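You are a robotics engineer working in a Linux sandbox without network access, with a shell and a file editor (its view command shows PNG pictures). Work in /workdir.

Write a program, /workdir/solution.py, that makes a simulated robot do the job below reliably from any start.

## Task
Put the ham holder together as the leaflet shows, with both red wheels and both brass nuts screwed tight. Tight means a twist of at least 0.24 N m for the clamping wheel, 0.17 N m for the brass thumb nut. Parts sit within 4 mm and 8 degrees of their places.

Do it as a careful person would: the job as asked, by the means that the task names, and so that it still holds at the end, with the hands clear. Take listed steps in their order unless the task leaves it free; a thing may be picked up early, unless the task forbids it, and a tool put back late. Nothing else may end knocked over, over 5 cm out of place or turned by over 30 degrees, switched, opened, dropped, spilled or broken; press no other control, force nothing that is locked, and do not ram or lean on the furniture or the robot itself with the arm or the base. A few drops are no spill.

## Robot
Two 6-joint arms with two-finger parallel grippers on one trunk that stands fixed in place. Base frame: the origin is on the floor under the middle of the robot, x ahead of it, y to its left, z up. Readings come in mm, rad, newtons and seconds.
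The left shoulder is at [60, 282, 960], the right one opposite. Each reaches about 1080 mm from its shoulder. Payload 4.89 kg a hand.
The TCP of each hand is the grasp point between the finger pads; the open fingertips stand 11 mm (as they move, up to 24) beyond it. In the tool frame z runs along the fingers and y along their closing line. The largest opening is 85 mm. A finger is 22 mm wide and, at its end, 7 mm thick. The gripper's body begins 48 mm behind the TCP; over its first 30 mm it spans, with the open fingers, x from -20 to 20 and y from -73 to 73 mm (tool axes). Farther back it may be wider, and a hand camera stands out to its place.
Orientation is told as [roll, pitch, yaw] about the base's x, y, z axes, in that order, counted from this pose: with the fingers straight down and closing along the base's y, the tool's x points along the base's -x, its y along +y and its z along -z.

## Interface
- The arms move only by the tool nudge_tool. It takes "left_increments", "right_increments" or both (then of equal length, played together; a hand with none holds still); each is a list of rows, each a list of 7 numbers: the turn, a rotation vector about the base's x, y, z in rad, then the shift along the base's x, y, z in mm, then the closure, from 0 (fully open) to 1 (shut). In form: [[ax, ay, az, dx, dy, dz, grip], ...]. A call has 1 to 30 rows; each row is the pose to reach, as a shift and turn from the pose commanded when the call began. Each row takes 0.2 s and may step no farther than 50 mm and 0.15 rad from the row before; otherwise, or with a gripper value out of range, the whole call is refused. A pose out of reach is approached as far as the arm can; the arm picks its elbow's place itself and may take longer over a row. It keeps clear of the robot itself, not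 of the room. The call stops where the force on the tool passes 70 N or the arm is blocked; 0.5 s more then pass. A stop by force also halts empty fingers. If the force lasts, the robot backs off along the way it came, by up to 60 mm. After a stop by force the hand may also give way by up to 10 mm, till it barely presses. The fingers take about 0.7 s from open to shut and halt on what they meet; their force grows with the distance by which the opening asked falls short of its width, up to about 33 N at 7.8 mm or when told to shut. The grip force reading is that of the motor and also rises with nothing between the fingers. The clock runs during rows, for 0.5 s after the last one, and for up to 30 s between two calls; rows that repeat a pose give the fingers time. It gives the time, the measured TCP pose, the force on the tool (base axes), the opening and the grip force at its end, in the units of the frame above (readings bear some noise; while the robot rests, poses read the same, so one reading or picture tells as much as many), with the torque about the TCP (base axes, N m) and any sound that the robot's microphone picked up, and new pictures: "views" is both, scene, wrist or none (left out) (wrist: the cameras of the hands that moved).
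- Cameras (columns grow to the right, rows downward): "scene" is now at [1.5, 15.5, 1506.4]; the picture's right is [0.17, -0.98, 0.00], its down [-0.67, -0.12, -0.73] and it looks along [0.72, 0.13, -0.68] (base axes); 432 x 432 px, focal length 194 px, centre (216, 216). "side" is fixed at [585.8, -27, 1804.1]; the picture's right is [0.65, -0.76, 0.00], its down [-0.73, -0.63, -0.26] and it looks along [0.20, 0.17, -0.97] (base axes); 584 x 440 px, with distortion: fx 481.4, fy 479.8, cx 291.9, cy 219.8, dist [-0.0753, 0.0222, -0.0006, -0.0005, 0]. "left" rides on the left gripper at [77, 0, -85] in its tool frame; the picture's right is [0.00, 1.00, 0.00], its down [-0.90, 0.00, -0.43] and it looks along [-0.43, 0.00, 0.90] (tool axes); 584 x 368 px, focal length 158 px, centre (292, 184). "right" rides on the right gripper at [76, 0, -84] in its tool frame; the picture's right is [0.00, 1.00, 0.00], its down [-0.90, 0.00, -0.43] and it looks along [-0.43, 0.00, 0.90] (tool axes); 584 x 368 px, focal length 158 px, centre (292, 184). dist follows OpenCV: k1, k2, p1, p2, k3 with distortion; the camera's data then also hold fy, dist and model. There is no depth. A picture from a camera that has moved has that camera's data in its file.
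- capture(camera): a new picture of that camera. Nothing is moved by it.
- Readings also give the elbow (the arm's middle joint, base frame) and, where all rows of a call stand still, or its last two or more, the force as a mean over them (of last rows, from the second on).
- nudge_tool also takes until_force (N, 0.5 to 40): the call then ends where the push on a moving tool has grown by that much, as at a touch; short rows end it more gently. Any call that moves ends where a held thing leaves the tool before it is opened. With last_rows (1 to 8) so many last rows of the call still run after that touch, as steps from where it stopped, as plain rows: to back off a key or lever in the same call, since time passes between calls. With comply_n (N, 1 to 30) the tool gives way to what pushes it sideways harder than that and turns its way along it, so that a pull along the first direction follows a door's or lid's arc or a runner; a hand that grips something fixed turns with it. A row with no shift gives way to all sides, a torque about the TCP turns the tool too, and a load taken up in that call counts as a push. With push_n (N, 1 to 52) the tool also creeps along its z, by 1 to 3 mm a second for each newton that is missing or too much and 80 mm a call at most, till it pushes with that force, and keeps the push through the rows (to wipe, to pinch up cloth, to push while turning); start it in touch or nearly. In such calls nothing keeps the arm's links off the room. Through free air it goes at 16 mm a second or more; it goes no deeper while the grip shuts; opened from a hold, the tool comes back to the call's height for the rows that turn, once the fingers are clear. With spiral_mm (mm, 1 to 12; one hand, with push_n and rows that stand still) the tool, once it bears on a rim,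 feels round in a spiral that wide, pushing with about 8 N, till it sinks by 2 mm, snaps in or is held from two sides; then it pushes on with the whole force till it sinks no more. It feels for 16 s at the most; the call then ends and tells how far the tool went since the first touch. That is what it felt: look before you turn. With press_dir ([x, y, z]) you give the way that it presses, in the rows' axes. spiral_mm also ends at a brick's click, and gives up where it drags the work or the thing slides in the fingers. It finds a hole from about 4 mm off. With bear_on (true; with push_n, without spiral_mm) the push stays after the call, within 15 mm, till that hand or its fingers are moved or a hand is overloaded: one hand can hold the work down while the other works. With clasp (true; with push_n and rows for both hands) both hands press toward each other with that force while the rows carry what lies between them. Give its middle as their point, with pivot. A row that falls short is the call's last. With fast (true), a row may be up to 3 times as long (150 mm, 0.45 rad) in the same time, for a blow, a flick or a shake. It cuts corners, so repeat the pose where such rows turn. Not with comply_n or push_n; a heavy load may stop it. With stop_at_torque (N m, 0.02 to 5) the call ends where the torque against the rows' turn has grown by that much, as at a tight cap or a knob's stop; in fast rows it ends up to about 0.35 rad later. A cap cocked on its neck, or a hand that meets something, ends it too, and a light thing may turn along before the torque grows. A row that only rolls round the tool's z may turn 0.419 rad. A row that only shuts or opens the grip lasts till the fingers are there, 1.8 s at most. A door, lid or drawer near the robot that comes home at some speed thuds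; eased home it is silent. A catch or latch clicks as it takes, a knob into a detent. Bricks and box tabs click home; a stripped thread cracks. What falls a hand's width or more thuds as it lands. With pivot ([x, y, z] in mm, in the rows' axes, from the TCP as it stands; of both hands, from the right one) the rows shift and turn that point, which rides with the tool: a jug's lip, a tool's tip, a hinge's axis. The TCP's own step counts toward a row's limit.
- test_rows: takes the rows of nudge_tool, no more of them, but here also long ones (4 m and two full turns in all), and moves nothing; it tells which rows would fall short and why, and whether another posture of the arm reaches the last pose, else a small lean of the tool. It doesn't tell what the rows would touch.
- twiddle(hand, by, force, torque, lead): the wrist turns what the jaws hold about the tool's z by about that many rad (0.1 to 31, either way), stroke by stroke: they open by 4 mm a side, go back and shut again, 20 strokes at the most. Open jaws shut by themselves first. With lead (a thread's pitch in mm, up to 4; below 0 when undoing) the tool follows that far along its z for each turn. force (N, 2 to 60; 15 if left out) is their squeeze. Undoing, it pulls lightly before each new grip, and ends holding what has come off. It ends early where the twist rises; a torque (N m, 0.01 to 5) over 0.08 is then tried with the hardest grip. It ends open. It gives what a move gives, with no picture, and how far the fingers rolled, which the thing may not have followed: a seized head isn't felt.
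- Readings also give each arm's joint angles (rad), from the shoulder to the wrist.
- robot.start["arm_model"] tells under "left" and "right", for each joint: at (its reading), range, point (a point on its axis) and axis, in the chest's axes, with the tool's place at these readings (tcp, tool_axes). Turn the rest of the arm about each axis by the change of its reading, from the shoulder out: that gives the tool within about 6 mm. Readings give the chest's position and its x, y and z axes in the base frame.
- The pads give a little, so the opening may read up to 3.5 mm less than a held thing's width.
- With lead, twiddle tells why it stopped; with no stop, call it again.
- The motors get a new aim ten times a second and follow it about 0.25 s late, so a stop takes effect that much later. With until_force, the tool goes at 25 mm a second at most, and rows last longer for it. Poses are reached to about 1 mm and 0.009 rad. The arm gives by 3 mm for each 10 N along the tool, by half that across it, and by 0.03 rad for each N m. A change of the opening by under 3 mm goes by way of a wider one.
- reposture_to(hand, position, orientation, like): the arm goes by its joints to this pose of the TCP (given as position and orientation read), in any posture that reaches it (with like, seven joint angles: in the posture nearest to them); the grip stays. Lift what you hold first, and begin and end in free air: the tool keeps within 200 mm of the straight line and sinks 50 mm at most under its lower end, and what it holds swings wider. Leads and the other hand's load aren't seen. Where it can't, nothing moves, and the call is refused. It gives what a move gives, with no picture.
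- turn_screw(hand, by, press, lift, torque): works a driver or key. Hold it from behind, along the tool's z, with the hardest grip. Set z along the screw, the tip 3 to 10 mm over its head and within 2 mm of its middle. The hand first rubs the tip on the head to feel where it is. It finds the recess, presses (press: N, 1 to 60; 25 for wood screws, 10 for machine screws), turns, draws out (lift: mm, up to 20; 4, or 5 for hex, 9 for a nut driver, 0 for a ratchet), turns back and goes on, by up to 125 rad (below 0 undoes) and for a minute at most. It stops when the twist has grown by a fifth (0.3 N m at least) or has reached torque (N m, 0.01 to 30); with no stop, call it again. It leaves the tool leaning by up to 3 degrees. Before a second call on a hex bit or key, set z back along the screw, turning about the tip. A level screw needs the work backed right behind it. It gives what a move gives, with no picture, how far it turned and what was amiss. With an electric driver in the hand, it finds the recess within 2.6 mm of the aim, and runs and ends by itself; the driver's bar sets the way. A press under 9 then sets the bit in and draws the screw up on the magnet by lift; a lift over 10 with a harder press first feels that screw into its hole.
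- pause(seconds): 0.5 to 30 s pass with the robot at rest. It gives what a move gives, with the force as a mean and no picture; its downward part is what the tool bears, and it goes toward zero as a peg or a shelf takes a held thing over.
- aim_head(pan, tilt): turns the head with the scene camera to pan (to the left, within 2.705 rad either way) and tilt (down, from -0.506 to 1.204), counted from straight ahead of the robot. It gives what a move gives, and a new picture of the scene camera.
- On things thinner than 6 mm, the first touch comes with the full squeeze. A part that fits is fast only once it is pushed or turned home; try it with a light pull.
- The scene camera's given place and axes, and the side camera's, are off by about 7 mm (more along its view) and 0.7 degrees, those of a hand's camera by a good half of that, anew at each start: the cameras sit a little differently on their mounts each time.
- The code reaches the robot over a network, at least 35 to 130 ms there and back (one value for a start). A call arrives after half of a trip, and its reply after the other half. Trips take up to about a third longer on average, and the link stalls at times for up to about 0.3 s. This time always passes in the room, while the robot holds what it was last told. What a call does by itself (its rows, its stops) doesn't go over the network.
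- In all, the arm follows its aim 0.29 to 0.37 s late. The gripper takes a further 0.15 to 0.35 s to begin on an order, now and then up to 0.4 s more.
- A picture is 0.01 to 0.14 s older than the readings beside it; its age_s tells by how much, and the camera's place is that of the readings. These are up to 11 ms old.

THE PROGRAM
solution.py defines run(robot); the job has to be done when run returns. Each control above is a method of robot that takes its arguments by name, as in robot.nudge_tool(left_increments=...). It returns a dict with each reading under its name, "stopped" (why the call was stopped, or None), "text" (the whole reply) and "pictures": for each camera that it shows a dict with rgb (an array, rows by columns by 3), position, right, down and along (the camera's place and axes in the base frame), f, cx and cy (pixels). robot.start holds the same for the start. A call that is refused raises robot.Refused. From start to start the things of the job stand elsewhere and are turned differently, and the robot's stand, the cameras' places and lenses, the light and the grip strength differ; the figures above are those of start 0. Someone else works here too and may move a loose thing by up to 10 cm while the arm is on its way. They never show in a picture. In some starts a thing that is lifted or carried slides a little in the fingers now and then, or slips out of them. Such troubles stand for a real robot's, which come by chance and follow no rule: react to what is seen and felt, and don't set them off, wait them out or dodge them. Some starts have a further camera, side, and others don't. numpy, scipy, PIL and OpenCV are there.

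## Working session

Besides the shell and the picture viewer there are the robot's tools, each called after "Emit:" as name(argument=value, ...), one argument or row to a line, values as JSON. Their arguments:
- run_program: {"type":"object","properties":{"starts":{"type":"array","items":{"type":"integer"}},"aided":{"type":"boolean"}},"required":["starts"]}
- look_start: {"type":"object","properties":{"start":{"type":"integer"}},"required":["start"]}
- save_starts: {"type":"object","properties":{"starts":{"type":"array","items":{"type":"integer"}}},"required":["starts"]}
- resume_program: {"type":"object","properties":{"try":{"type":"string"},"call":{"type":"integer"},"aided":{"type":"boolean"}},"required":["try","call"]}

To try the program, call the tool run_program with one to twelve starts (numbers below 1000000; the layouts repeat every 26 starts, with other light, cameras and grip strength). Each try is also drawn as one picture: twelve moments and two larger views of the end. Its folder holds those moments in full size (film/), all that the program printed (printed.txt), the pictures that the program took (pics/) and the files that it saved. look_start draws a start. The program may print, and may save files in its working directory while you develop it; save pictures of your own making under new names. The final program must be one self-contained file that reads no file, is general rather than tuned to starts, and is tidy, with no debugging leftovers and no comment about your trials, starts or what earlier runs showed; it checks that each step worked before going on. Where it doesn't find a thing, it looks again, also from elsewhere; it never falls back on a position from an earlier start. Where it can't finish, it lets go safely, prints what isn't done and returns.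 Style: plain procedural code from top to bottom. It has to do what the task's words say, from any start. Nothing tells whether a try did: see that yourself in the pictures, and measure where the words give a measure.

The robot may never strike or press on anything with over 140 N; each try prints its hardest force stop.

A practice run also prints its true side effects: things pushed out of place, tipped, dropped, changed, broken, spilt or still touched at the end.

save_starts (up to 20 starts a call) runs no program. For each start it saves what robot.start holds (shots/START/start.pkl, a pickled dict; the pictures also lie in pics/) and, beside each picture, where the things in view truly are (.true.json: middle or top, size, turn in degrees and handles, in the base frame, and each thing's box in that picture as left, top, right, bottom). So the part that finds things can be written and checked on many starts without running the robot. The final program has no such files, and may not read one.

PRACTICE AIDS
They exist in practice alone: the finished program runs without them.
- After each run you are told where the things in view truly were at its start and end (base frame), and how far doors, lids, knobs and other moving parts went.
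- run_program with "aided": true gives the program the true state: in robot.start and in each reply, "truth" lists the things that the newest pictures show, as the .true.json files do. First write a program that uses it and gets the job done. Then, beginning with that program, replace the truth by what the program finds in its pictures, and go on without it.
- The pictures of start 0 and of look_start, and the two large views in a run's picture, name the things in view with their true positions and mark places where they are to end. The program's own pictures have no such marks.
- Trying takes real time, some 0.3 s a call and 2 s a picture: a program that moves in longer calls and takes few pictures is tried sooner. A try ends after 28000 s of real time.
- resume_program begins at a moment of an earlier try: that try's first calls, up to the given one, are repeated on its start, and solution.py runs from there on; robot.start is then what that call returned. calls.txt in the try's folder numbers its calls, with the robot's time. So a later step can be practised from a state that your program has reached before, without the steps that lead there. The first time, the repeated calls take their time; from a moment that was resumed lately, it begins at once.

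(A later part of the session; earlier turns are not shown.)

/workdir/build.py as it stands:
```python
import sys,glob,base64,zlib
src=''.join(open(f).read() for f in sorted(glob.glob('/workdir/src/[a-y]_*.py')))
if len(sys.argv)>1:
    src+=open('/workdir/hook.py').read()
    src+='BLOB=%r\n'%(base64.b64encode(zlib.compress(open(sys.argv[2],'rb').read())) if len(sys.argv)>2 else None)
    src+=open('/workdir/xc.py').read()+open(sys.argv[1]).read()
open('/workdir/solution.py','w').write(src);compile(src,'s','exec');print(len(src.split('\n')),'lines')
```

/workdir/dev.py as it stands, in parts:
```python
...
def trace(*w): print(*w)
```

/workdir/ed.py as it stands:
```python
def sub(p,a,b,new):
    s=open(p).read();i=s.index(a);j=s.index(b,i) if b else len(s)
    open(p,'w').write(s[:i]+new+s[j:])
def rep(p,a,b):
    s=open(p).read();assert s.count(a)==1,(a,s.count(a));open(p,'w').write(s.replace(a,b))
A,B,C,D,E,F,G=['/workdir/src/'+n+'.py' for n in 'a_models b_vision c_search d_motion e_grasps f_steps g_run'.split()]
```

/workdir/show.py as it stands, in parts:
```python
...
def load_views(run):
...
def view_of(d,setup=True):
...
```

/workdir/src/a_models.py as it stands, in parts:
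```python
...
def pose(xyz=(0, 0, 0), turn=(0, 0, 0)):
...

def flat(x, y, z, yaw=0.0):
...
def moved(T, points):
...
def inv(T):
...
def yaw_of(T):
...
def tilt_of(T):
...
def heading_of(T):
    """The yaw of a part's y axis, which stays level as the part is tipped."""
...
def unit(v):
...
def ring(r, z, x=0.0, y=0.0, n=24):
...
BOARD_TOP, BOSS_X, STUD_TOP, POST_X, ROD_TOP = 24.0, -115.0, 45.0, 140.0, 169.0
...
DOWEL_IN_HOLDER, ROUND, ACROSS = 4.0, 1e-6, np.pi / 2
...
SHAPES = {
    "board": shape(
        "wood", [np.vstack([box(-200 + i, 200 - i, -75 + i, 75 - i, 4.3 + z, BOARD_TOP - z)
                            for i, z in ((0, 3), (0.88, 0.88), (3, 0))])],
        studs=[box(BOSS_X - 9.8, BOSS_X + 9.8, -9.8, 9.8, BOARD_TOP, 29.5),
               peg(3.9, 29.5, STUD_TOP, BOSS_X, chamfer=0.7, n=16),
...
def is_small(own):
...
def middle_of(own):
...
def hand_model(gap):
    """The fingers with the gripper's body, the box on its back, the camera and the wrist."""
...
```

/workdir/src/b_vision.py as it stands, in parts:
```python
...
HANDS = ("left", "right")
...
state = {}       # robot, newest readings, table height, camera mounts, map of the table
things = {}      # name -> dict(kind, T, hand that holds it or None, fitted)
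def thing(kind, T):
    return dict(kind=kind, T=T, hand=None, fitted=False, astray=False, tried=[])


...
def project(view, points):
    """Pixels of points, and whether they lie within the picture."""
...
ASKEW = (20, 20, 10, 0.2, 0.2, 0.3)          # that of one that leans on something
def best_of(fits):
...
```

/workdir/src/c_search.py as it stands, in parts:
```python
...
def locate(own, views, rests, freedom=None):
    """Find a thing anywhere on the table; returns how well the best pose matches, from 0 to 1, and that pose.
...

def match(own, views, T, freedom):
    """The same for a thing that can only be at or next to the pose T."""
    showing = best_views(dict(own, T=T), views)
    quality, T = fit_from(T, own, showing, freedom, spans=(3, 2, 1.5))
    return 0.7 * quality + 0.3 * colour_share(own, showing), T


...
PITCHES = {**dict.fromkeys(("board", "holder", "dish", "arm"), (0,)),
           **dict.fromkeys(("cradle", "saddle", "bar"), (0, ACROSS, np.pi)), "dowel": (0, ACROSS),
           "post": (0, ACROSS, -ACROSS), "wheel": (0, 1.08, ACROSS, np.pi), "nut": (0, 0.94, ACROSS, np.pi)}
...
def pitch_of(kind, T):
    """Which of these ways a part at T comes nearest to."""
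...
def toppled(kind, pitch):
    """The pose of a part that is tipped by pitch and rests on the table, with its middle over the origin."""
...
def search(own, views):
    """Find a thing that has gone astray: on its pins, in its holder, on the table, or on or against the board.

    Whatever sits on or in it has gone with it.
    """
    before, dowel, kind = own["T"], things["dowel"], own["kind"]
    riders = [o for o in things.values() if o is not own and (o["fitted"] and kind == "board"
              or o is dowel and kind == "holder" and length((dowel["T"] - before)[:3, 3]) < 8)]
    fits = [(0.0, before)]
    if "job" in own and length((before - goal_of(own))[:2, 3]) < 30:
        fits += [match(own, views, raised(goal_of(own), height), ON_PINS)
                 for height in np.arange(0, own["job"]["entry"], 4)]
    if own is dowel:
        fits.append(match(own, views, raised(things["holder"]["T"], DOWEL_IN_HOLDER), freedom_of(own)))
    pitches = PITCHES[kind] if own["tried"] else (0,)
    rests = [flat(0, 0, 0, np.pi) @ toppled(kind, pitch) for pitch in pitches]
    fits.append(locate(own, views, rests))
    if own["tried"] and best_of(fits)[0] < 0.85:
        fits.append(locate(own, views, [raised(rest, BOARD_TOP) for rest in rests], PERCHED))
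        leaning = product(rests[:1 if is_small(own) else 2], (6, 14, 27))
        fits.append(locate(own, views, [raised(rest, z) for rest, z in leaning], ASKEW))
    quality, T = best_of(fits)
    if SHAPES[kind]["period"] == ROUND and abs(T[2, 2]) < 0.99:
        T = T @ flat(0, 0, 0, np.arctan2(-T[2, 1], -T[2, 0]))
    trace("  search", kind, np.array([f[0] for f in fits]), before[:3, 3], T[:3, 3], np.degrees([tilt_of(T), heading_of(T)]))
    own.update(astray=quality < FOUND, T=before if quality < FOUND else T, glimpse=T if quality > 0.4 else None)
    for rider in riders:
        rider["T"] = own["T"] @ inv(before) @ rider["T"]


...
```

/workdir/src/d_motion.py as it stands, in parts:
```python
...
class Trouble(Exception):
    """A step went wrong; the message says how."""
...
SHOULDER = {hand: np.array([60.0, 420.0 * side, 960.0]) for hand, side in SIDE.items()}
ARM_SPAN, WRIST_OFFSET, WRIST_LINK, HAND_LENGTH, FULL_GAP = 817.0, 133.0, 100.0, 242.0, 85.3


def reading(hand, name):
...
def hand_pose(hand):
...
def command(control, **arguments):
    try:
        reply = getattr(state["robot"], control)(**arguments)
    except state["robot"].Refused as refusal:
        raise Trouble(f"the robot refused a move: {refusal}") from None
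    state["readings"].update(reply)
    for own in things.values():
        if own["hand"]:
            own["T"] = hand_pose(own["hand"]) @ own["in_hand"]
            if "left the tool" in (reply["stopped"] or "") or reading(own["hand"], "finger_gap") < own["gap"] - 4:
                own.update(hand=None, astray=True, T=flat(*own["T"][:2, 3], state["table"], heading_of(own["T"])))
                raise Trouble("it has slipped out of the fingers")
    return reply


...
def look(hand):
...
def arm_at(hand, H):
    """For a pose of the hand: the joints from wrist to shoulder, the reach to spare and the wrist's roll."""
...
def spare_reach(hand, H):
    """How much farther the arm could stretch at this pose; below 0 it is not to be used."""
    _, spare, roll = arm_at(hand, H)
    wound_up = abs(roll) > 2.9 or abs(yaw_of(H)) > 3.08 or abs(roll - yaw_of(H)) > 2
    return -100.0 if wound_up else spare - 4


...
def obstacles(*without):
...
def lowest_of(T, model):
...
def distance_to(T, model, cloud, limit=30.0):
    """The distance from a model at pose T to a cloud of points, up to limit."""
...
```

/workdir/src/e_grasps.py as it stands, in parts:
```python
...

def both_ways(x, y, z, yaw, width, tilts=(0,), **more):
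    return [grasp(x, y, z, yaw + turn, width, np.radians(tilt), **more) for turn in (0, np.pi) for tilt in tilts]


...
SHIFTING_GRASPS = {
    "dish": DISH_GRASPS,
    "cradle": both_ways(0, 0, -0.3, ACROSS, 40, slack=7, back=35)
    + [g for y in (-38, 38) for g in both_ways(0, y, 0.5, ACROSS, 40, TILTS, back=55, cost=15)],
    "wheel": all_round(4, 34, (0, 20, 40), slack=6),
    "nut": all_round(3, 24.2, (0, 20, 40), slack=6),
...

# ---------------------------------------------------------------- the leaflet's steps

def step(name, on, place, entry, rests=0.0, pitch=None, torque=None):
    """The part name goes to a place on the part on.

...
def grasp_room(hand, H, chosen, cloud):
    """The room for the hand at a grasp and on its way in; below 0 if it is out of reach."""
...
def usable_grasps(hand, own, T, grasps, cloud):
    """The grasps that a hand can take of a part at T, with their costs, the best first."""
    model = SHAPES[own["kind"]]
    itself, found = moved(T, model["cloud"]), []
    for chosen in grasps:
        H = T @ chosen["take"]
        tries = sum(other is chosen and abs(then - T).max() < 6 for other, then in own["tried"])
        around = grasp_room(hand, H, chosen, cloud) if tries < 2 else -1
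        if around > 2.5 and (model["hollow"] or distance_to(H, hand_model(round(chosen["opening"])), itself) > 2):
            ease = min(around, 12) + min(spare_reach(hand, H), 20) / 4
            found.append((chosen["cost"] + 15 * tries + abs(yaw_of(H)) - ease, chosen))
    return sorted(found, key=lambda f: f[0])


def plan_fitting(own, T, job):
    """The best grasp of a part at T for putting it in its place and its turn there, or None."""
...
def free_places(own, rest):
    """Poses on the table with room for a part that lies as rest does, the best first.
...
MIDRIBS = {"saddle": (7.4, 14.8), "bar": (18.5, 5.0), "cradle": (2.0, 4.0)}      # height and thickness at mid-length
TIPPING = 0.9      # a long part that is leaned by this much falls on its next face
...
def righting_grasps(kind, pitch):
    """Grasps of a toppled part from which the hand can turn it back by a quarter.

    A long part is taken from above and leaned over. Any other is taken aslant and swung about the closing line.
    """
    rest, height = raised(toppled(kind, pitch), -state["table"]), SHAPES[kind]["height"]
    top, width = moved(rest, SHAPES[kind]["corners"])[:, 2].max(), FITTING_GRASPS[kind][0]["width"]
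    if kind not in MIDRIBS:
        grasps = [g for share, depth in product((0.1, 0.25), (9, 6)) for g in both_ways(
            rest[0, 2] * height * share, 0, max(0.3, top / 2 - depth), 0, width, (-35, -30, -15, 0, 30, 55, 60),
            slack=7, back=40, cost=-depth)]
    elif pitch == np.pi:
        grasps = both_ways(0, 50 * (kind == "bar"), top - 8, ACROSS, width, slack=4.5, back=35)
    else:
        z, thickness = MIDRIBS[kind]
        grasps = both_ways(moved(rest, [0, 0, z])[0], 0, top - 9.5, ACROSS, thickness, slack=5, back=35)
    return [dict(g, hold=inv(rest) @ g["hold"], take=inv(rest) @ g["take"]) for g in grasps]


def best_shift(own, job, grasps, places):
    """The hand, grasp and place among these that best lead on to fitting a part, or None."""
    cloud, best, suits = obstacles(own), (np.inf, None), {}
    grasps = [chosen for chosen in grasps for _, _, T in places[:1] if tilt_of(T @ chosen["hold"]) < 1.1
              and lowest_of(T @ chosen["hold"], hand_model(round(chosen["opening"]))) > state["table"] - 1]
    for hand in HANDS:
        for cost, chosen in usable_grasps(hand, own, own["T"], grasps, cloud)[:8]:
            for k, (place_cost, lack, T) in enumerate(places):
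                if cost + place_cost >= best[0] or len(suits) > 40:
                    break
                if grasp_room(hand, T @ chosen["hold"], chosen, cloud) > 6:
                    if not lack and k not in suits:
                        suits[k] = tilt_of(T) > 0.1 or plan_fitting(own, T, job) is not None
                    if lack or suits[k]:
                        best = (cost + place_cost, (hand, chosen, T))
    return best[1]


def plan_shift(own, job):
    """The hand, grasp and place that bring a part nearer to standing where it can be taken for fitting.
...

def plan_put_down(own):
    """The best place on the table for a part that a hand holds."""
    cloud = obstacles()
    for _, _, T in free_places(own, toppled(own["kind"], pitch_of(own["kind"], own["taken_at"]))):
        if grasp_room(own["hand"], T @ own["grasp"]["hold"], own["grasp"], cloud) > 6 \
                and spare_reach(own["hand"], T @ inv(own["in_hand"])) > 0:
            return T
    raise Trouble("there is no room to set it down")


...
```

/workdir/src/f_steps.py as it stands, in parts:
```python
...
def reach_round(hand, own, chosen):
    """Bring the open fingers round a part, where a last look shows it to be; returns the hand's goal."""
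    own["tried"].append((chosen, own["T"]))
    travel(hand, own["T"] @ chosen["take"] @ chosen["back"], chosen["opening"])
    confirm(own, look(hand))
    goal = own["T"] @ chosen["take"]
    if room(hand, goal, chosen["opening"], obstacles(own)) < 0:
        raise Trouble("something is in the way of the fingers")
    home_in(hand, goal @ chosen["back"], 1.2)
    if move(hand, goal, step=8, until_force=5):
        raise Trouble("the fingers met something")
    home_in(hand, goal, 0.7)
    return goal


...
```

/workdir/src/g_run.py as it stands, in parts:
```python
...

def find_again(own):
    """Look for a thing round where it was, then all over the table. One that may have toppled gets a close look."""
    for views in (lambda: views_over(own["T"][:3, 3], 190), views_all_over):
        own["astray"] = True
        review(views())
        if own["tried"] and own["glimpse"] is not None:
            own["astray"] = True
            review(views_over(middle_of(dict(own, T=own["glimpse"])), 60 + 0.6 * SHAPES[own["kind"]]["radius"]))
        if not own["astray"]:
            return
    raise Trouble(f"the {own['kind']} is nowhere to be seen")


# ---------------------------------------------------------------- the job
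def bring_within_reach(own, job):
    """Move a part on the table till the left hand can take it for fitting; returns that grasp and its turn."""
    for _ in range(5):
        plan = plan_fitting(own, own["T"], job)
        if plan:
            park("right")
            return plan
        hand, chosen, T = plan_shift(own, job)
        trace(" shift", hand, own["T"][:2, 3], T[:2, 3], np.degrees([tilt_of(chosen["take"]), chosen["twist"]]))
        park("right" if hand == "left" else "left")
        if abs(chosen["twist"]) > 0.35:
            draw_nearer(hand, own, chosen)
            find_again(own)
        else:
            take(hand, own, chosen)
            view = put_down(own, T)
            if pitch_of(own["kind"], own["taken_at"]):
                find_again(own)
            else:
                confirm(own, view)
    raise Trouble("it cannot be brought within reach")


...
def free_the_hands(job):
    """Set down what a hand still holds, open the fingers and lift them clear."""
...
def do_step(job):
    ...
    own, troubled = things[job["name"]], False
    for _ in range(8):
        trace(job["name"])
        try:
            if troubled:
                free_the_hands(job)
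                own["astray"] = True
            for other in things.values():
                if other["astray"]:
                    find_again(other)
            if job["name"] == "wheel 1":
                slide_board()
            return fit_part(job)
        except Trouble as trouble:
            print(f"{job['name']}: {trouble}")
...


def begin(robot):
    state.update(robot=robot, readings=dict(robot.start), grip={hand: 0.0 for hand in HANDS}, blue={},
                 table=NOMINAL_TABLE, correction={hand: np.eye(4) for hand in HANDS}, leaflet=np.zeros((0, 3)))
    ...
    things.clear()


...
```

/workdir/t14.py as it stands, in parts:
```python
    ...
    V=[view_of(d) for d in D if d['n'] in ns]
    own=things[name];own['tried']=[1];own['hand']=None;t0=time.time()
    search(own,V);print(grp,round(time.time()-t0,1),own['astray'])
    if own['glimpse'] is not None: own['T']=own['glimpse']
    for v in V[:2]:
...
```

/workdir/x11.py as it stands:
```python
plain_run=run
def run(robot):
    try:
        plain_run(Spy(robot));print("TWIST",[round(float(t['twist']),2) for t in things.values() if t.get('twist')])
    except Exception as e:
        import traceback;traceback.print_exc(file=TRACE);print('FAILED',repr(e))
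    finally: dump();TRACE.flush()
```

```bash
cd /workdir && cp -r src src_v4 && cat > t20.py <<'EOF'
import os
os.environ['OMP_NUM_THREADS']='1';os.environ['OPENBLAS_NUM_THREADS']='1'
exec(open('show.py').read().split("if __name__")[0])
def load_case(run,n):
    global D
    D=load_views(run)
    st,th,_=pickle.load(open(glob.glob('runs/%03d_start%s/cp_0.pkl'%(int(run.split('s')[0]),run.split('s')[1]))[0],'rb'));state.update(st)
    d=[d for d in D if d['n']>n][0];return view_of(d)
def top_plot(own=None,H=None,k=2):
    im=np.full((1400*k//2,800*k//2,3),255,np.uint8)
    f=lambda p:np.int32(np.c_[(p[:,0]-520),(900-p[:,1])]*k/2)
    for o in things.values():
        for s in SHAPES[o['kind']]['solids']:
            cv2.polylines(im,[cv2.convexHull(f(moved(o['T'],s)))],True,(0,0,255) if o is own else (0,0,0),1)
    return im
CASES=[('36s1',81,'nut 1'),('36s1',171,'wheel 1'),('36s1',268,'bar'),('36s1',356,'dowel'),('36s1',465,'nut 2'),('36s1',566,'saddle'),('36s15',661,'dowel')]
job=dict(on='board',place=flat(BOSS_X,0,60),entry=10)
if __name__=='__main__':
  ims=[]
  for run,n,name in CASES:
    load_case(run,n);own=things[name];kind=own['kind'];pitch=pitch_of(kind,own['T'])
    grasps = righting_grasps(kind, pitch) if pitch else SHIFTING_GRASPS[kind]
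    cloud=obstacles(own)
    print(run,name,round(pitch,2),middle_of(own),np.degrees([tilt_of(own['T']),heading_of(own['T'])]),len(grasps),[len(usable_grasps(h,own,own['T'],grasps,cloud)) for h in HANDS],'near',round(distance_to(own['T'],SHAPES[kind],cloud),1))
    t0=time.time()
    try: h,c,T=plan_shift(own,job);print('   plan',h,np.degrees([tilt_of(own['T']@c['hold']),tilt_of(T@c['hold']),tilt_of(T)]),T[:3,3],round(time.time()-t0,1))
    except Trouble as e: print('   NONE',round(time.time()-t0,1))
    im=top_plot(own,k=4);c=np.int32([(middle_of(own)[0]-520)*2,(900-middle_of(own)[1])*2]);im=cv2.copyMakeBorder(im,220,220,220,220,0,value=(200,200,200));ims.append(im[c[1]:c[1]+440,c[0]:c[0]+440])
  while len(ims)%4: ims.append(ims[0]*0)
  cv2.imwrite('v/a.png',np.vstack([np.hstack(ims[i:i+4]) for i in range(0,len(ims),4)]))
EOF
python3 t20.py
```

```text
36s1 nut 1 3.14 [713.97 -12.5  747.8 ] [180. 180.] 56 [0, 0] near 1.1
   NONE 0.6
36s1 wheel 1 3.14 [710.81 286.77 749.8 ] [ 180. -180.] 56 [8, 4] near 19.5
   NONE 0.6
36s1 bar 0 [805.29 129.04 765.8 ] [  12.32 -131.56] 36 [0, 0] near -0.3
   NONE 0.4
36s1 dowel 1.57 [718.88 191.46 745.8 ] [  90.   -178.45] 56 [0, 0] near 3.7
   NONE 0.7
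36s1 nut 2 1.57 [694.11 338.59 751.9 ] [90.   98.57] 56 [0, 0] near 1.1
   NONE 1.6
36s1 saddle 3.14 [ 761.43 -101.4   752.8 ] [ 180.   -142.35] 2 [0, 0] near 0.9
   NONE 0.3
36s15 dowel 1.57 [705.92 308.72 746.12] [90.   -0.27] 56 [0, 0] near 2.9
   NONE 0.6
```

View /workdir/v/a.png

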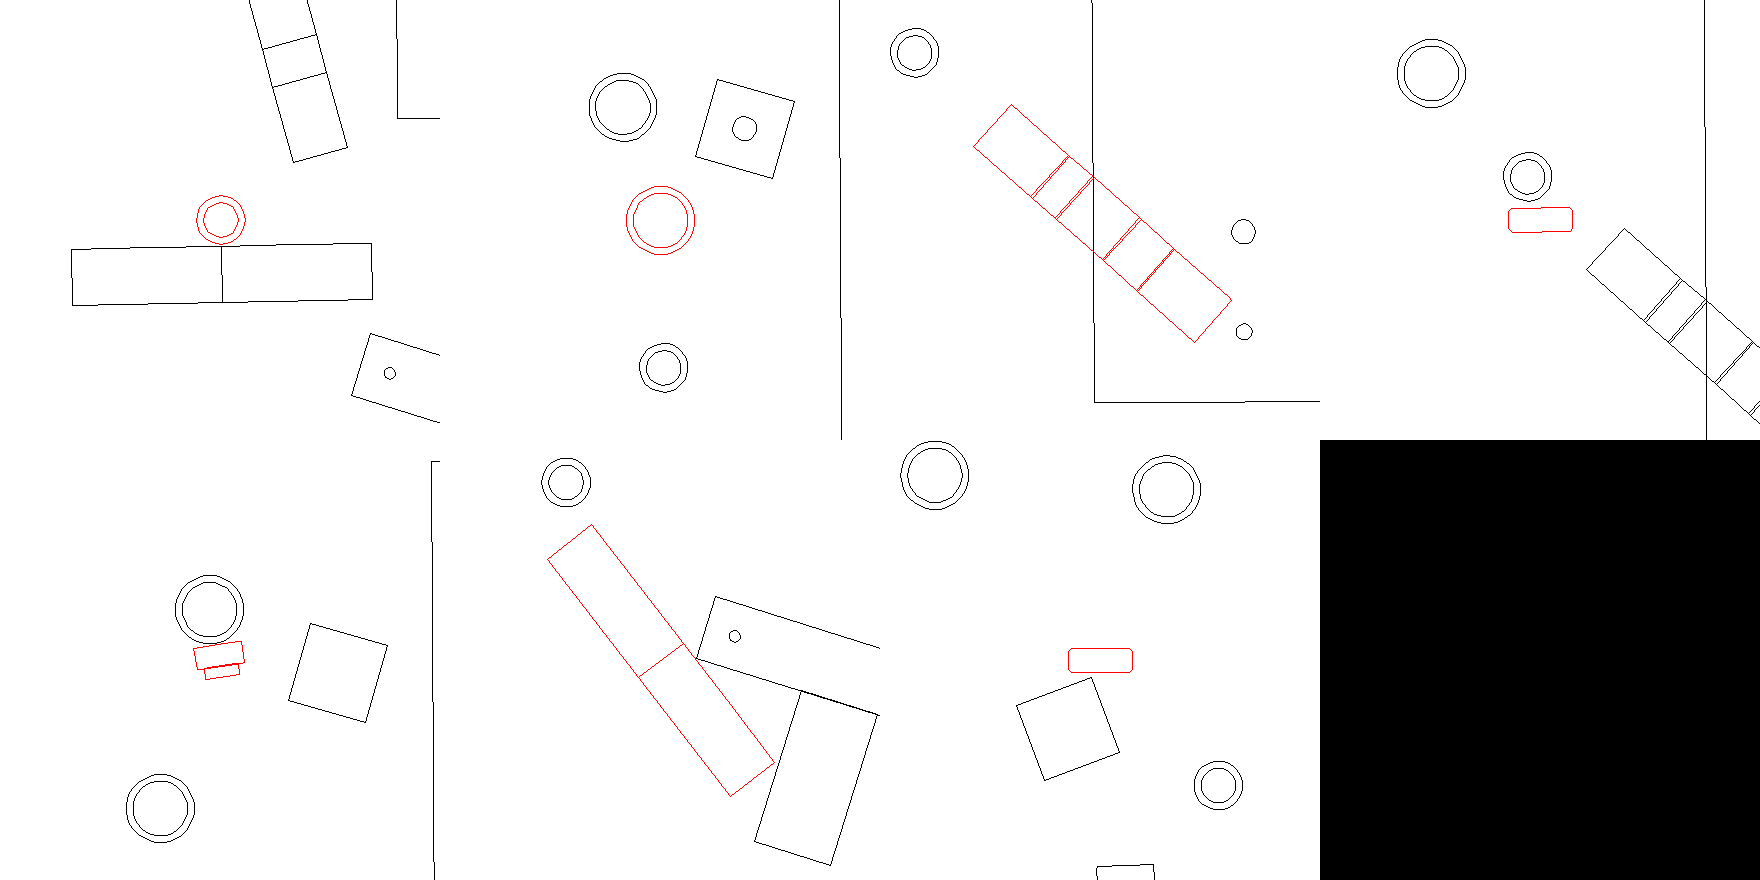

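```bash
cd /workdir && grep -E "search (saddle|bar)" runs/036_start15/trace.txt | cut -c1-190 | awk 'NR<=6 || (NR>=26 && NR<=32)'; python3 - <<'EOF'
import sys
sys.argv=['x']
exec(open('t20.py').read().split("if __name__=='__main__':\n  ims")[0])
D=load_views('36s15');print([d['n'] for d in D if 40<d['n']<92 or 358<d['n']<415])
ims=[]
for ns,c3 in (([49,52,55,58],(698,25,757)),([372,375,378,381],(724,131,754))):
    sel=[d for d in D if ns[0]-4<=d['n']<=ns[-1]+4][:4]
    for d in sel:
        v=view_of(d);im=cv2.resize(v['rgb'].astype(np.uint8)[...,::-1],None,fx=2.5,fy=2.5,interpolation=cv2.INTER_CUBIC)
        c=(project(v,np.array([c3],float))[0][0]*2.5).astype(int);c=np.clip(c,0,[1460,920]);im=cv2.copyMakeBorder(im,230,230,230,230,0)
        im=np.ascontiguousarray(im[c[1]:c[1]+460,c[0]:c[0]+460]);cv2.putText(im,str(d['n']),(5,25),0,.9,(255,255,255),2);ims.append(im)
while len(ims)%4: ims.append(ims[0]*0)
cv2.imwrite('v/a.png',np.vstack([np.hstack(ims[i:i+4]) for i in range(0,len(ims),4)]))
EOF
```

```text
[50 t=91 r=162]   search saddle [0.   0.72 0.62 0.94] [705.55 -46.92 740.12] [686.25  29.24 761.97] [105.97 -24.79]
[57 t=109 r=191]   search saddle [0.   0.57 0.54 0.26] [686.25  29.24 761.97] [696.91  23.99 740.12] [  0.   154.87]
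[83 t=152 r=260]   search saddle [0.   0.6  0.51 0.82] [686.25  29.24 761.97] [686.43  29.97 762.18] [107.22 -24.6 ]
[89 t=174 r=289]   search saddle [0.   0.5  0.57 0.53] [686.43  29.97 762.18] [695.79  25.42 747.77] [  0.  155.3]
[96 t=194 r=322]   search saddle [0.   0.61 0.57 0.27] [686.43  29.97 762.18] [683.69  30.22 754.12] [ 90.   -24.75]
[102 t=211 r=353]   search saddle [0.   0.53 0.57 0.53] [686.43  29.97 762.18] [695.54  25.32 747.45] [  0.   155.31]
[375 t=808 r=1300]   search bar [0.   0.68 0.61 0.64] [697.59 123.88 740.12] [725.26 128.51 761.12] [ 180.  -171.3]
[381 t=833 r=1333]   search bar [0.   0.57 0.57 0.58] [725.26 128.51 761.12] [725.38 132.   757.01] [  27.02 -174.98]
[407 t=875 r=1400]   search bar [0.   0.68 0.57 0.64] [725.26 128.51 761.12] [723.48 132.89 761.12] [ 180.   -175.96]
[413 t=894 r=1431]   search bar [0.   0.57 0.57 0.59] [723.48 132.89 761.12] [725.65 131.59 756.23] [  29.36 -175.02]
[420 t=914 r=1461]   search bar [0.   0.66 0.56 0.71] [723.48 132.89 761.12] [724.94 131.83 757.13] [  21.39 -175.14]
[426 t=931 r=1489]   search bar [0.   0.61 0.59 0.59] [724.94 131.83 757.13] [724.83 129.23 761.12] [ 180.  -171.9]
[452 t=974 r=1556]   search bar [0.   0.68 0.6  0.66] [724.94 131.83 757.13] [723.7  131.22 761.12] [ 180.   -175.91]
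[41, 47, 50, 54, 57, 61, 64, 67, 71, 74, 77, 80, 83, 86, 89, 360, 367, 372, 375, 378, 381, 385, 388, 391, 395, 398, 401, 404, 407, 410, 413]
```

View /workdir/v/a.png

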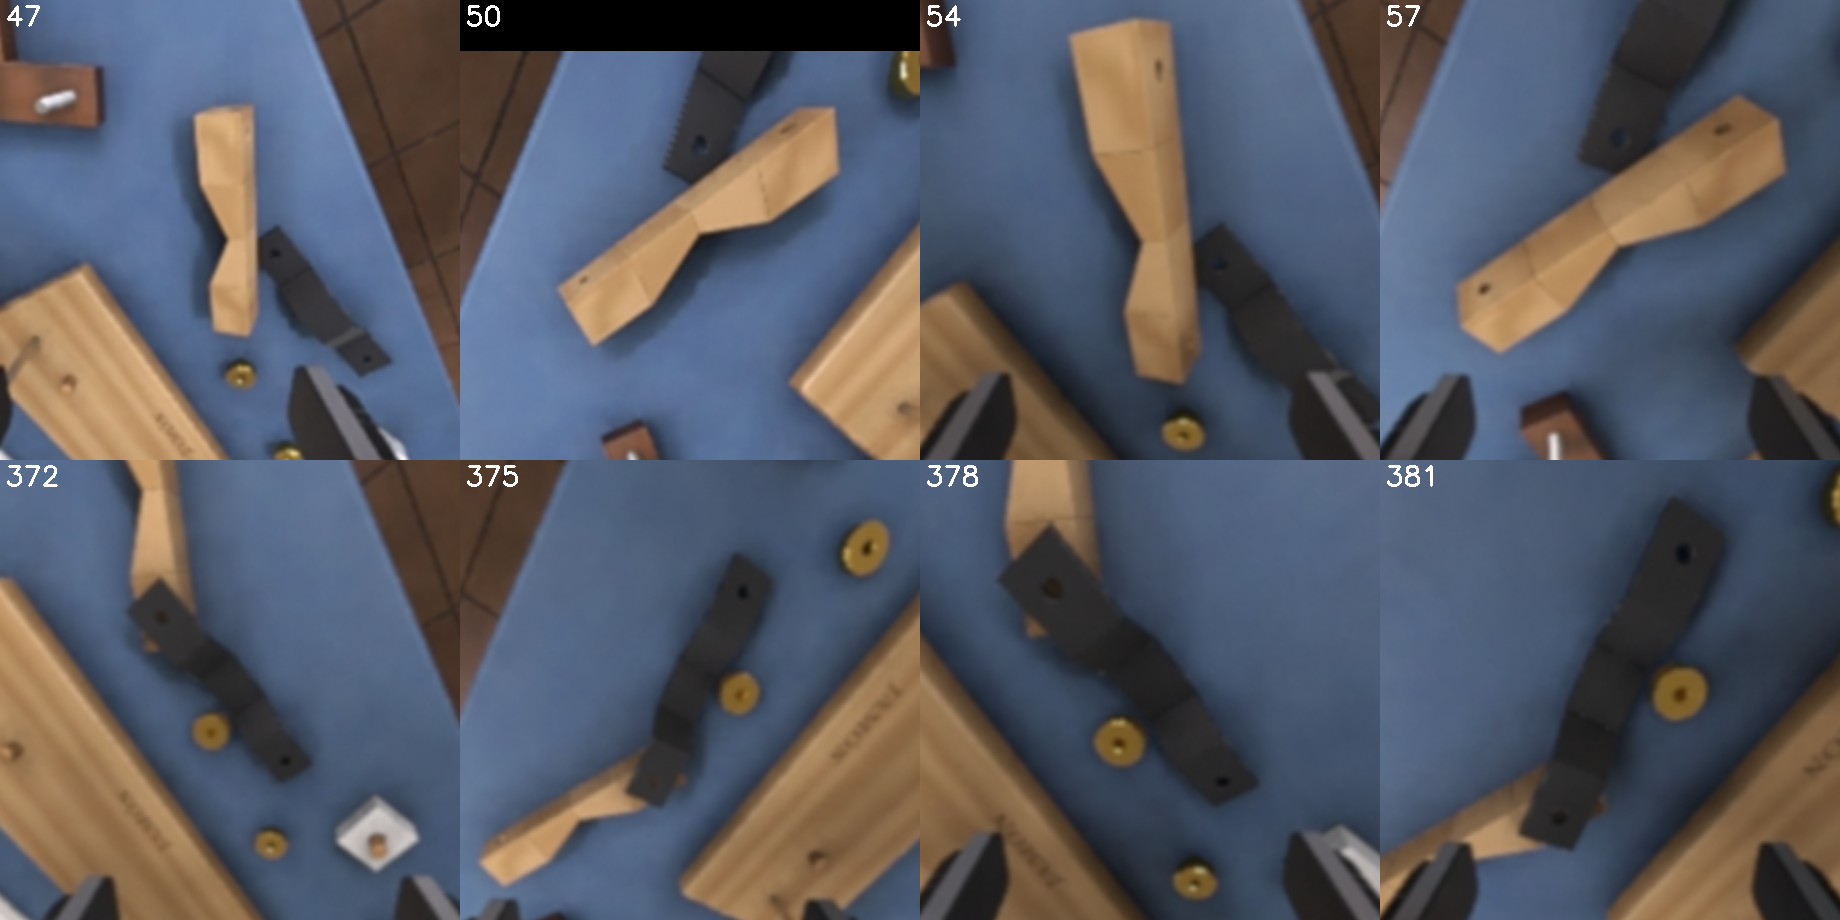

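```bash
cd /workdir && python3 - <<'EOF'
exec(open('ed.py').read())
# --- safety
rep(D,'''    _, spare, roll = arm_at(hand, H)
    wound_up = abs(roll) > 2.9 or abs(yaw_of(H)) > 3.08 or abs(roll - yaw_of(H)) > 2
    return -100.0 if wound_up else spare - 4
''','''    (_, housing, forearm, _), spare, roll = arm_at(hand, H)
    wound_up = abs(roll) > 2.9 or abs(yaw_of(H)) > 3.08 or abs(roll - yaw_of(H)) > 2
    near_singular = tilt_of(H) > STEEPEST or abs(unit(forearm - housing) @ H[:3, 2]) > 0.83
    return -100.0 if wound_up or near_singular else spare - 4
''')
rep(D,'''ARM_SPAN, WRIST_OFFSET, WRIST_LINK, HAND_LENGTH, FULL_GAP = 817.0, 133.0, 100.0, 242.0, 85.3
''','''ARM_SPAN, WRIST_OFFSET, WRIST_LINK, HAND_LENGTH, FULL_GAP = 817.0, 133.0, 100.0, 242.0, 85.3
STEEPEST = 1.1      # the hand is never tilted further from upright
''')
rep(D,'''    state["readings"].update(reply)
    for own in things.values():
        if own["hand"]:
            own["T"] = hand_pose(own["hand"]) @ own["in_hand"]
            if "left the tool" in (reply["stopped"] or "") or reading''','''    state["readings"].update(reply)
    why = reply["stopped"] or ""
    state["knocks"] += "passed its limit" in why or "blocked" in why
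    for own in things.values():
        if own["hand"]:
            own["T"] = hand_pose(own["hand"]) @ own["in_hand"]
            if "left the tool" in why or reading''')
rep(G,'''state.update(robot=robot, readings=dict(robot.start), grip={hand: 0.0 for hand in HANDS}, blue={},''',
'''state.update(robot=robot, readings=dict(robot.start), grip={hand: 0.0 for hand in HANDS}, blue={}, knocks=0,''')
rep(G,'''    for _ in range(8):
        trace(job["name"])
        try:
            if troubled:
                free_the_hands(job)
                own["astray"] = True
            for other in things.values():
                if other["astray"]:
                    find_again(other)
''','''    for _ in range(8):
        if state["knocks"] > 2:
            raise Trouble("the arms keep running into something")
        trace(job["name"])
        try:
            if troubled:
                free_the_hands(job)
                own["astray"] = True
            for other in things.values():
                if other["astray"]:
                    find_again(other, needed=other is own or other["fitted"])
''')
rep(G,'''def find_again(own):
    """Look for a thing round where it was, then all over the table. One that may have toppled gets a close look."""
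''','''def find_again(own, needed=True):
    """Look for a thing round where it was, then all over the table. One that may have toppled gets a close look.

    One that isn't needed yet and can't be found is left till its turn comes.
    """
''')
rep(G,'''            return
    raise Trouble(f"the {own['kind']} is nowhere to be seen")
''','''            return
    own["astray"] = needed
    if needed:
        raise Trouble(f"the {own['kind']} is nowhere to be seen")
''')
# --- search
rep(C,'''    fits.append(locate(own, views, rests))
    if own["tried"] and best_of(fits)[0] < 0.85:
''','''    fits.append(locate(own, views, rests))
    if own["tried"] and own["glimpse"] is not None and best_of(fits)[0] < 0.85:
        quality, T = match(own, views, own["glimpse"], ASKEW, (6, 4, 2.5, 1.5, 1.5))
        fits.append((quality - 0.08, T))
    if own["tried"] and best_of(fits)[0] < 0.85:
''')
rep(C,"rests[:1 if is_small(own) else 2]","rests[:1 if is_small(own) else 3]")
rep(C,'''def match(own, views, T, freedom):''','''def match(own, views, T, freedom, spans=(3, 2, 1.5)):''')
rep(C,"showing, freedom, spans=(3, 2, 1.5))","showing, freedom, spans=spans)")
rep(A,"astray=False, tried=[])","astray=False, tried=[], glimpse=None)")
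# --- grasps
rep(E,'''        tries = sum(other is chosen and abs(then - T).max() < 6 for other, then in own["tried"])''',
'''        tries = sum(abs(take - chosen["take"]).max() < 0.1 and abs(then - T).max() < 6 for take, then in own["tried"])''')
rep(F,'own["tried"].append((chosen, own["T"]))','own["tried"].append((chosen["take"], own["T"]))')
sub(E,'def best_shift(','def plan_put_down','''def righted(kind, pitch):
    """The pose in which a toppled part is set down as it is turned back."""
    return toppled(kind, pitch - np.sign(pitch) * (TIPPING if kind in MIDRIBS else min(ACROSS, abs(pitch))))


def pinches(own):
    """Tight grasps from above of a part that lies askew or close to something else."""
    up, grasps = own["T"][2, :3], []
    for point, across, width in PINCHES[own["kind"]]:
        if abs(up @ across) < 0.4:
            along = unit(np.cross(across, up))
            frame = pose(point)
            frame[:3, :3] = np.c_[along, across, np.cross(along, across)]
            grasps += [in_frame(frame, g) for x, depth in product((0, -6, 6), (2, 5, 8)) for g in both_ways(
                x, 0, -depth, 0, width, (0, -25, 25), slack=3.5, back=35,
                cost=abs(x) - depth + 30 * abs(up @ across) + abs(point[1]) / 8)]
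    return grasps


def settable(grasps, T):
    """The grasps with which a part can be set down as it is at T."""
    return [g for g in grasps if tilt_of(T @ g["hold"]) < STEEPEST
            and lowest_of(T @ g["hold"], hand_model(round(g["opening"]))) > state["table"] - 1]


def leads_on(own, T, job):
    """Whether a part at T can be taken for fitting or, if it is toppled, for righting."""
    kind, pitch = own["kind"], pitch_of(own["kind"], T)
    if kind in MIDRIBS and min(abs(tilt_of(T) - pitch) for pitch in PITCHES[kind]) > 0.1:
        return True
    if not pitch:
        return plan_fitting(own, T, job) is not None
    grasps = settable(righting_grasps(kind, pitch), righted(kind, pitch))
    return any(usable_grasps(hand, own, T, grasps, obstacles(own)) for hand in HANDS)


def best_shift(own, job, grasps, rest):
    """The hand, grasp and place that best lead on to fitting a part once it lies as rest does, or None."""
    cloud, best, suits, places = obstacles(own), (np.inf, None), {}, free_places(own, rest)
    for hand in HANDS:
        for cost, chosen in usable_grasps(hand, own, own["T"], settable(grasps, rest), cloud)[:8]:
            for k, (place_cost, lack, T) in enumerate(places):
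                if cost + place_cost >= best[0] or len(suits) > 40:
                    break
                if grasp_room(hand, T @ chosen["hold"], chosen, cloud) > 6:
                    if not lack and k not in suits:
                        suits[k] = leads_on(own, T, job)
                    if lack or suits[k]:
                        best = (cost + place_cost, (hand, chosen, T))
    return best[1]


def plan_shift(own, job):
    """The hand, grasp and place that bring a part nearer to standing where it can be taken for fitting.

    A part that can't be got at in the usual ways is first moved into the open as it lies.
    """
    kind, pitch = own["kind"], pitch_of(own["kind"], own["T"])
    plan = best_shift(own, job, righting_grasps(kind, pitch) if pitch else SHIFTING_GRASPS[kind], righted(kind, pitch))
    for _ in range(5 * (pitch == np.pi and SHAPES[kind]["period"] == ROUND)):
        if not plan:
            own["T"] = own["T"] @ flat(0, 0, 0, np.pi / 3)
            plan = best_shift(own, job, righting_grasps(kind, pitch), righted(kind, pitch))
    plan = plan or best_shift(own, job, pinches(own), toppled(kind, pitch))
    if not plan:
        raise Trouble("neither hand can get at it")
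    return plan


''')
rep(E,'''    return [dict(g, hold=inv(rest) @ g["hold"], take=inv(rest) @ g["take"]) for g in grasps]
''','''    return [in_frame(inv(rest), g) for g in grasps]
''')
rep(E,'''def both_ways(''','''def in_frame(frame, chosen):
    return dict(chosen, hold=frame @ chosen["hold"], take=frame @ chosen["take"])


def both_ways(''')
rep(E,'''

# ---------------------------------------------------------------- the leaflet's steps
''','''
# For pinching it however it lies: a point between two faces, the way across them and the width there.
X, Y, Z = np.eye(3)
RADII = ring(1, 0)[:12]
PINCHES = {
    "dish": [],
    "cradle": [((0, y, z), X, 40) for y, z in ((0, 2), (-30, 2), (30, 2), (-55, 18), (55, 18))]
    + [((0, y, 2), Z, 4) for y in (-26, 0, 26)],
    "wheel": [((0, 0, 13), across, 34) for across in RADII] + [((0, 0, 10), Z, 20)],
    "nut": [((0, 0, 10), across, 24.2) for across in RADII] + [((0, 0, 8), Z, 16)],
    "dowel": [((0, 0, z), across, 12) for across in RADII for z in (10, 22)] + [((0, 0, 16), Z, 32)],
    "post": [((x, 0, z), Y, 40) for x, z in ((0, 95), (0, 15), (-30, 55), (30, 55))],
    "arm": [((x, 0, 10), Y, 40) for x in (-17, 5, 25)] + [((-50, y, 10), X, 32) for y in (-36, 36)],
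    "saddle": [((0, y, 10), X, 28) for y in (-55, -28, 0, 28, 55)]
    + [((0, 0, 7.4), Z, 14.8), ((0, -50, 13), Z, 26), ((0, 50, 13), Z, 26)],
    "bar": [((0, y, z), across, width) for y, z in ((0, 18.5), (-50, 2.5), (50, 2.5))
            for across, width in ((X, 28), (Z, 5))] + [((0, y, 10), X, 28) for y in (-26, 26)],
}


# ---------------------------------------------------------------- the leaflet's steps
''')
EOF
sed -i "s/    d=\[d for d in D if d\['n'\]>n\]\[0\];return view_of(d)/    d=[d for d in D if d['n']>n][0];v=view_of(d)\n    for o in things.values(): o.setdefault('glimpse',None);o['tried']=[(t[0]['take'] if isinstance(t[0],dict) else t[0],t[1]) for t in o['tried']]\n    return v/" t20.py; python3 t20.py
```

```text
36s1 nut 1 3.14 [713.97 -12.5  747.8 ] [180. 180.] 56 [0, 0] near 1.1
   NONE 0.6
36s1 wheel 1 3.14 [710.81 286.77 749.8 ] [ 180. -180.] 56 [8, 4] near 19.5
   NONE 0.7
36s1 bar 0 [805.29 129.04 765.8 ] [  12.32 -131.56] 36 [0, 0] near -0.3
   NONE 0.5
36s1 dowel 1.57 [718.88 191.46 745.8 ] [  90.   -178.45] 56 [0, 0] near 3.7
   NONE 0.7
36s1 nut 2 1.57 [694.11 338.59 751.9 ] [90.   98.57] 56 [0, 0] near 1.1
   NONE 1.9
36s1 saddle 3.14 [ 761.43 -101.4   752.8 ] [ 180.   -142.35] 2 [0, 0] near 0.9
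   NONE 0.4
36s15 dowel 1.57 [705.92 308.72 746.12] [90.   -0.27] 56 [0, 0] near 2.9
   NONE 0.6Traceback (most recent call last):
  File "<stdin>", line 76, in <module>
  File "<string>", line 5, in rep
AssertionError: ('astray=False, tried=[])', 0)
```

```bash
cd /workdir && python3 - <<'EOF'
exec(open('ed.py').read())
rep(B,"astray=False, tried=[])","astray=False, tried=[], glimpse=None)")
# --- grasps
rep(E,'''        tries = sum(other is chosen and abs(then - T).max() < 6 for other, then in own["tried"])''',
'''        tries = sum(abs(take - chosen["take"]).max() < 0.1 and abs(then - T).max() < 6 for take, then in own["tried"])''')
rep(F,'own["tried"].append((chosen, own["T"]))','own["tried"].append((chosen["take"], own["T"]))')
sub(E,'def best_shift(','def plan_put_down','''def righted(kind, pitch):
    """The pose in which a toppled part is set down as it is turned back."""
    return toppled(kind, pitch - np.sign(pitch) * (TIPPING if kind in MIDRIBS else min(ACROSS, abs(pitch))))


def pinches(own):
    """Tight grasps from above of a part that lies askew or close to something else."""
    up, grasps = own["T"][2, :3], []
    for point, across, width in PINCHES[own["kind"]]:
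        if abs(up @ across) < 0.4:
            along = unit(np.cross(across, up))
            frame = pose(point)
            frame[:3, :3] = np.c_[along, across, np.cross(along, across)]
            grasps += [in_frame(frame, g) for x, depth in product((0, -6, 6), (2, 5, 8)) for g in both_ways(
                x, 0, -depth, 0, width, (0, -25, 25), slack=3.5, back=35,
                cost=abs(x) - depth + 30 * abs(up @ across) + abs(point[1]) / 8)]
    return grasps


def settable(grasps, T):
    """The grasps with which a part can be set down as it is at T."""
    return [g for g in grasps if tilt_of(T @ g["hold"]) < STEEPEST
            and lowest_of(T @ g["hold"], hand_model(round(g["opening"]))) > state["table"] - 1]


def leads_on(own, T, job):
    """Whether a part set down at T can then be taken for fitting or, if it is toppled, for righting."""
    kind, pitch = own["kind"], pitch_of(own["kind"], T)
    if abs(tilt_of(T) - abs(pitch)) > 0.1:
        return True
    if not pitch:
        return plan_fitting(own, T, job) is not None
    grasps = settable(righting_grasps(kind, pitch), righted(kind, pitch))
    return any(usable_grasps(hand, own, T, grasps, obstacles(own)) for hand in HANDS)


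def best_shift(own, job, grasps, rest):
    """The hand, grasp and place that best lead on to fitting a part once it lies as rest does, or None."""
    cloud, best, suits, places = obstacles(own), (np.inf, None), {}, free_places(own, rest)
    for hand in HANDS:
        for cost, chosen in usable_grasps(hand, own, own["T"], settable(grasps, rest), cloud)[:8]:
            for k, (place_cost, lack, T) in enumerate(places):
                if cost + place_cost >= best[0] or len(suits) > 40:
                    break
                if grasp_room(hand, T @ chosen["hold"], chosen, cloud) > 6:
                    if not lack and k not in suits:
                        suits[k] = leads_on(own, T, job)
                    if lack or suits[k]:
                        best = (cost + place_cost, (hand, chosen, T))
    return best[1]


def plan_shift(own, job):
    """The hand, grasp and place that bring a part nearer to standing where it can be taken for fitting.

    A part that can't be got at in the usual ways is first moved into the open as it lies.
    """
    kind, pitch = own["kind"], pitch_of(own["kind"], own["T"])
    plan = best_shift(own, job, righting_grasps(kind, pitch) if pitch else SHIFTING_GRASPS[kind], righted(kind, pitch))
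    for _ in range(5 * (pitch == np.pi and SHAPES[kind]["period"] == ROUND)):
        if not plan:
            own["T"] = own["T"] @ flat(0, 0, 0, np.pi / 3)
            plan = best_shift(own, job, righting_grasps(kind, pitch), righted(kind, pitch))
    plan = plan or best_shift(own, job, pinches(own), toppled(kind, pitch))
    if not plan:
        raise Trouble("neither hand can get at it")
    return plan


''')
rep(E,'''    return [dict(g, hold=inv(rest) @ g["hold"], take=inv(rest) @ g["take"]) for g in grasps]
''','''    return [in_frame(inv(rest), g) for g in grasps]
''')
rep(E,'''def both_ways(''','''def in_frame(frame, chosen):
    return dict(chosen, hold=frame @ chosen["hold"], take=frame @ chosen["take"])


def both_ways(''')
rep(E,'''

# ---------------------------------------------------------------- the leaflet's steps
''','''
# For pinching it however it lies: a point between two faces, the way across them and the width there.
X, Y, Z = np.eye(3)
RADII = ring(1, 0)[:12]
PINCHES = {
    "dish": [],
    "cradle": [((0, y, z), X, 40) for y, z in ((0, 2), (-30, 2), (30, 2), (-55, 18), (55, 18))]
    + [((0, y, 2), Z, 4) for y in (-26, 0, 26)],
    "wheel": [((0, 0, 13), across, 34) for across in RADII] + [((0, 0, 10), Z, 20)],
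    "nut": [((0, 0, 10), across, 24.2) for across in RADII] + [((0, 0, 8), Z, 16)],
    "dowel": [((0, 0, z), across, 12) for across in RADII for z in (10, 22)] + [((0, 0, 16), Z, 32)],
    "post": [((x, 0, z), Y, 40) for x, z in ((0, 95), (0, 15), (-30, 55), (30, 55))],
    "arm": [((x, 0, 10), Y, 40) for x in (-17, 5, 25)] + [((-50, y, 10), X, 32) for y in (-36, 36)],
    "saddle": [((0, y, 10), X, 28) for y in (-55, -28, 0, 28, 55)]
    + [((0, 0, 7.4), Z, 14.8), ((0, -50, 13), Z, 26), ((0, 50, 13), Z, 26)],
    "bar": [((0, y, z), across, width) for y, z in ((0, 18.5), (-50, 2.5), (50, 2.5))
            for across, width in ((X, 28), (Z, 5))] + [((0, y, 10), X, 28) for y in (-26, 26)],
}


# ---------------------------------------------------------------- the leaflet's steps
''')
EOF
python3 t20.py
```

```text
36s1 nut 1 3.14 [713.97 -12.5  747.8 ] [180. 180.] 56 [0, 0] near 1.1
   plan left [  0.   0. 180.] [682.   30.  755.8] 9.3
36s1 wheel 1 3.14 [710.81 286.77 749.8 ] [ 180. -180.] 56 [8, 4] near 19.5
   plan left [30. 60. 90.] [664.  254.  756.8] 1.4
36s1 bar 0 [805.29 129.04 765.8 ] [  12.32 -131.56] 36 [0, 0] near -0.3
   plan left [ 1.05 12.28  0.  ] [700.  120.  739.8] 3.1
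36s1 dowel 1.57 [718.88 191.46 745.8 ] [  90.   -178.45] 56 [0, 0] near 3.7
   plan left [25. 25. 90.] [697.99 138.43 745.8 ] 2.7
36s1 nut 2 1.57 [694.11 338.59 751.9 ] [90.   98.57] 56 [0, 0] near 1.1
   plan left [ 0.  0. 90.] [737.19 238.09 751.9 ] 3.2
36s1 saddle 3.14 [ 761.43 -101.4   752.8 ] [ 180.   -142.35] 2 [0, 0] near 0.9
   plan left [  0.   0. 180.] [ 718.  -186.   765.8] 5.4
36s15 dowel 1.57 [705.92 308.72 746.12] [90.   -0.27] 56 [0, 0] near 2.9
   plan left [ 0.  0. 90.] [740.18 326.07 746.12] 2.0
```

```bash
cd /workdir && python3 - <<'EOF'
exec(open('ed.py').read())
rep(G,'''    for _ in range(5):
        plan = plan_fitting''','''    for _ in range(6):
        plan = plan_fitting''')
EOF
python3 t14.py 36s15 saddle 47,50 54,57 2>&1 | tail; python3 build.py x11.py
```

```text
Traceback (most recent call last):
  File "/workdir/t14.py", line 12, in <module>
    search(own,V);print(grp,round(time.time()-t0,1),own['astray'])
    ~~~~~~^^^^^^^
  File "<string>", line 690, in search
KeyError: 'glimpse'
1959 lines
```

```bash
cd /workdir && sed -i "s/own=things\[name\];own\['tried'\]=\[1\]/own=things[name];own['glimpse']=G;own['tried']=[1]/; s/^ims=\[\]/ims=[];G=None/; s/    if own\['glimpse'\] is not None: own\['T'\]=own\['glimpse'\]/    G=own['glimpse']\n    if G is not None: own['T']=G/" t14.py && python3 t14.py 36s15 saddle 47,50 54,57 2>&1 | tail -4;  python3 t14.py 36s15 bar 372,375 378,381 2>&1 | tail -4
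```

```text
  search saddle [0.   0.72 0.62 0.94] [705.55 -46.92 740.12] [686.25  29.24 761.97] [105.97 -24.79]
47,50 6.9 False
  search saddle [0.   0.57 0.89] [686.25  29.24 761.97] [686.59  29.33 760.65] [106.63 -24.51]
54,57 2.1 False
  search bar [0.   0.67 0.61 0.64] [697.59 123.88 740.12] [725.26 128.55 761.12] [ 180.  -171.3]
372,375 8.5 False
  search bar [0.   0.57 0.68 0.57 0.59] [725.26 128.51 761.12] [724.02 133.01 762.56] [ 167.37 -175.57]
378,381 9.9 False
```

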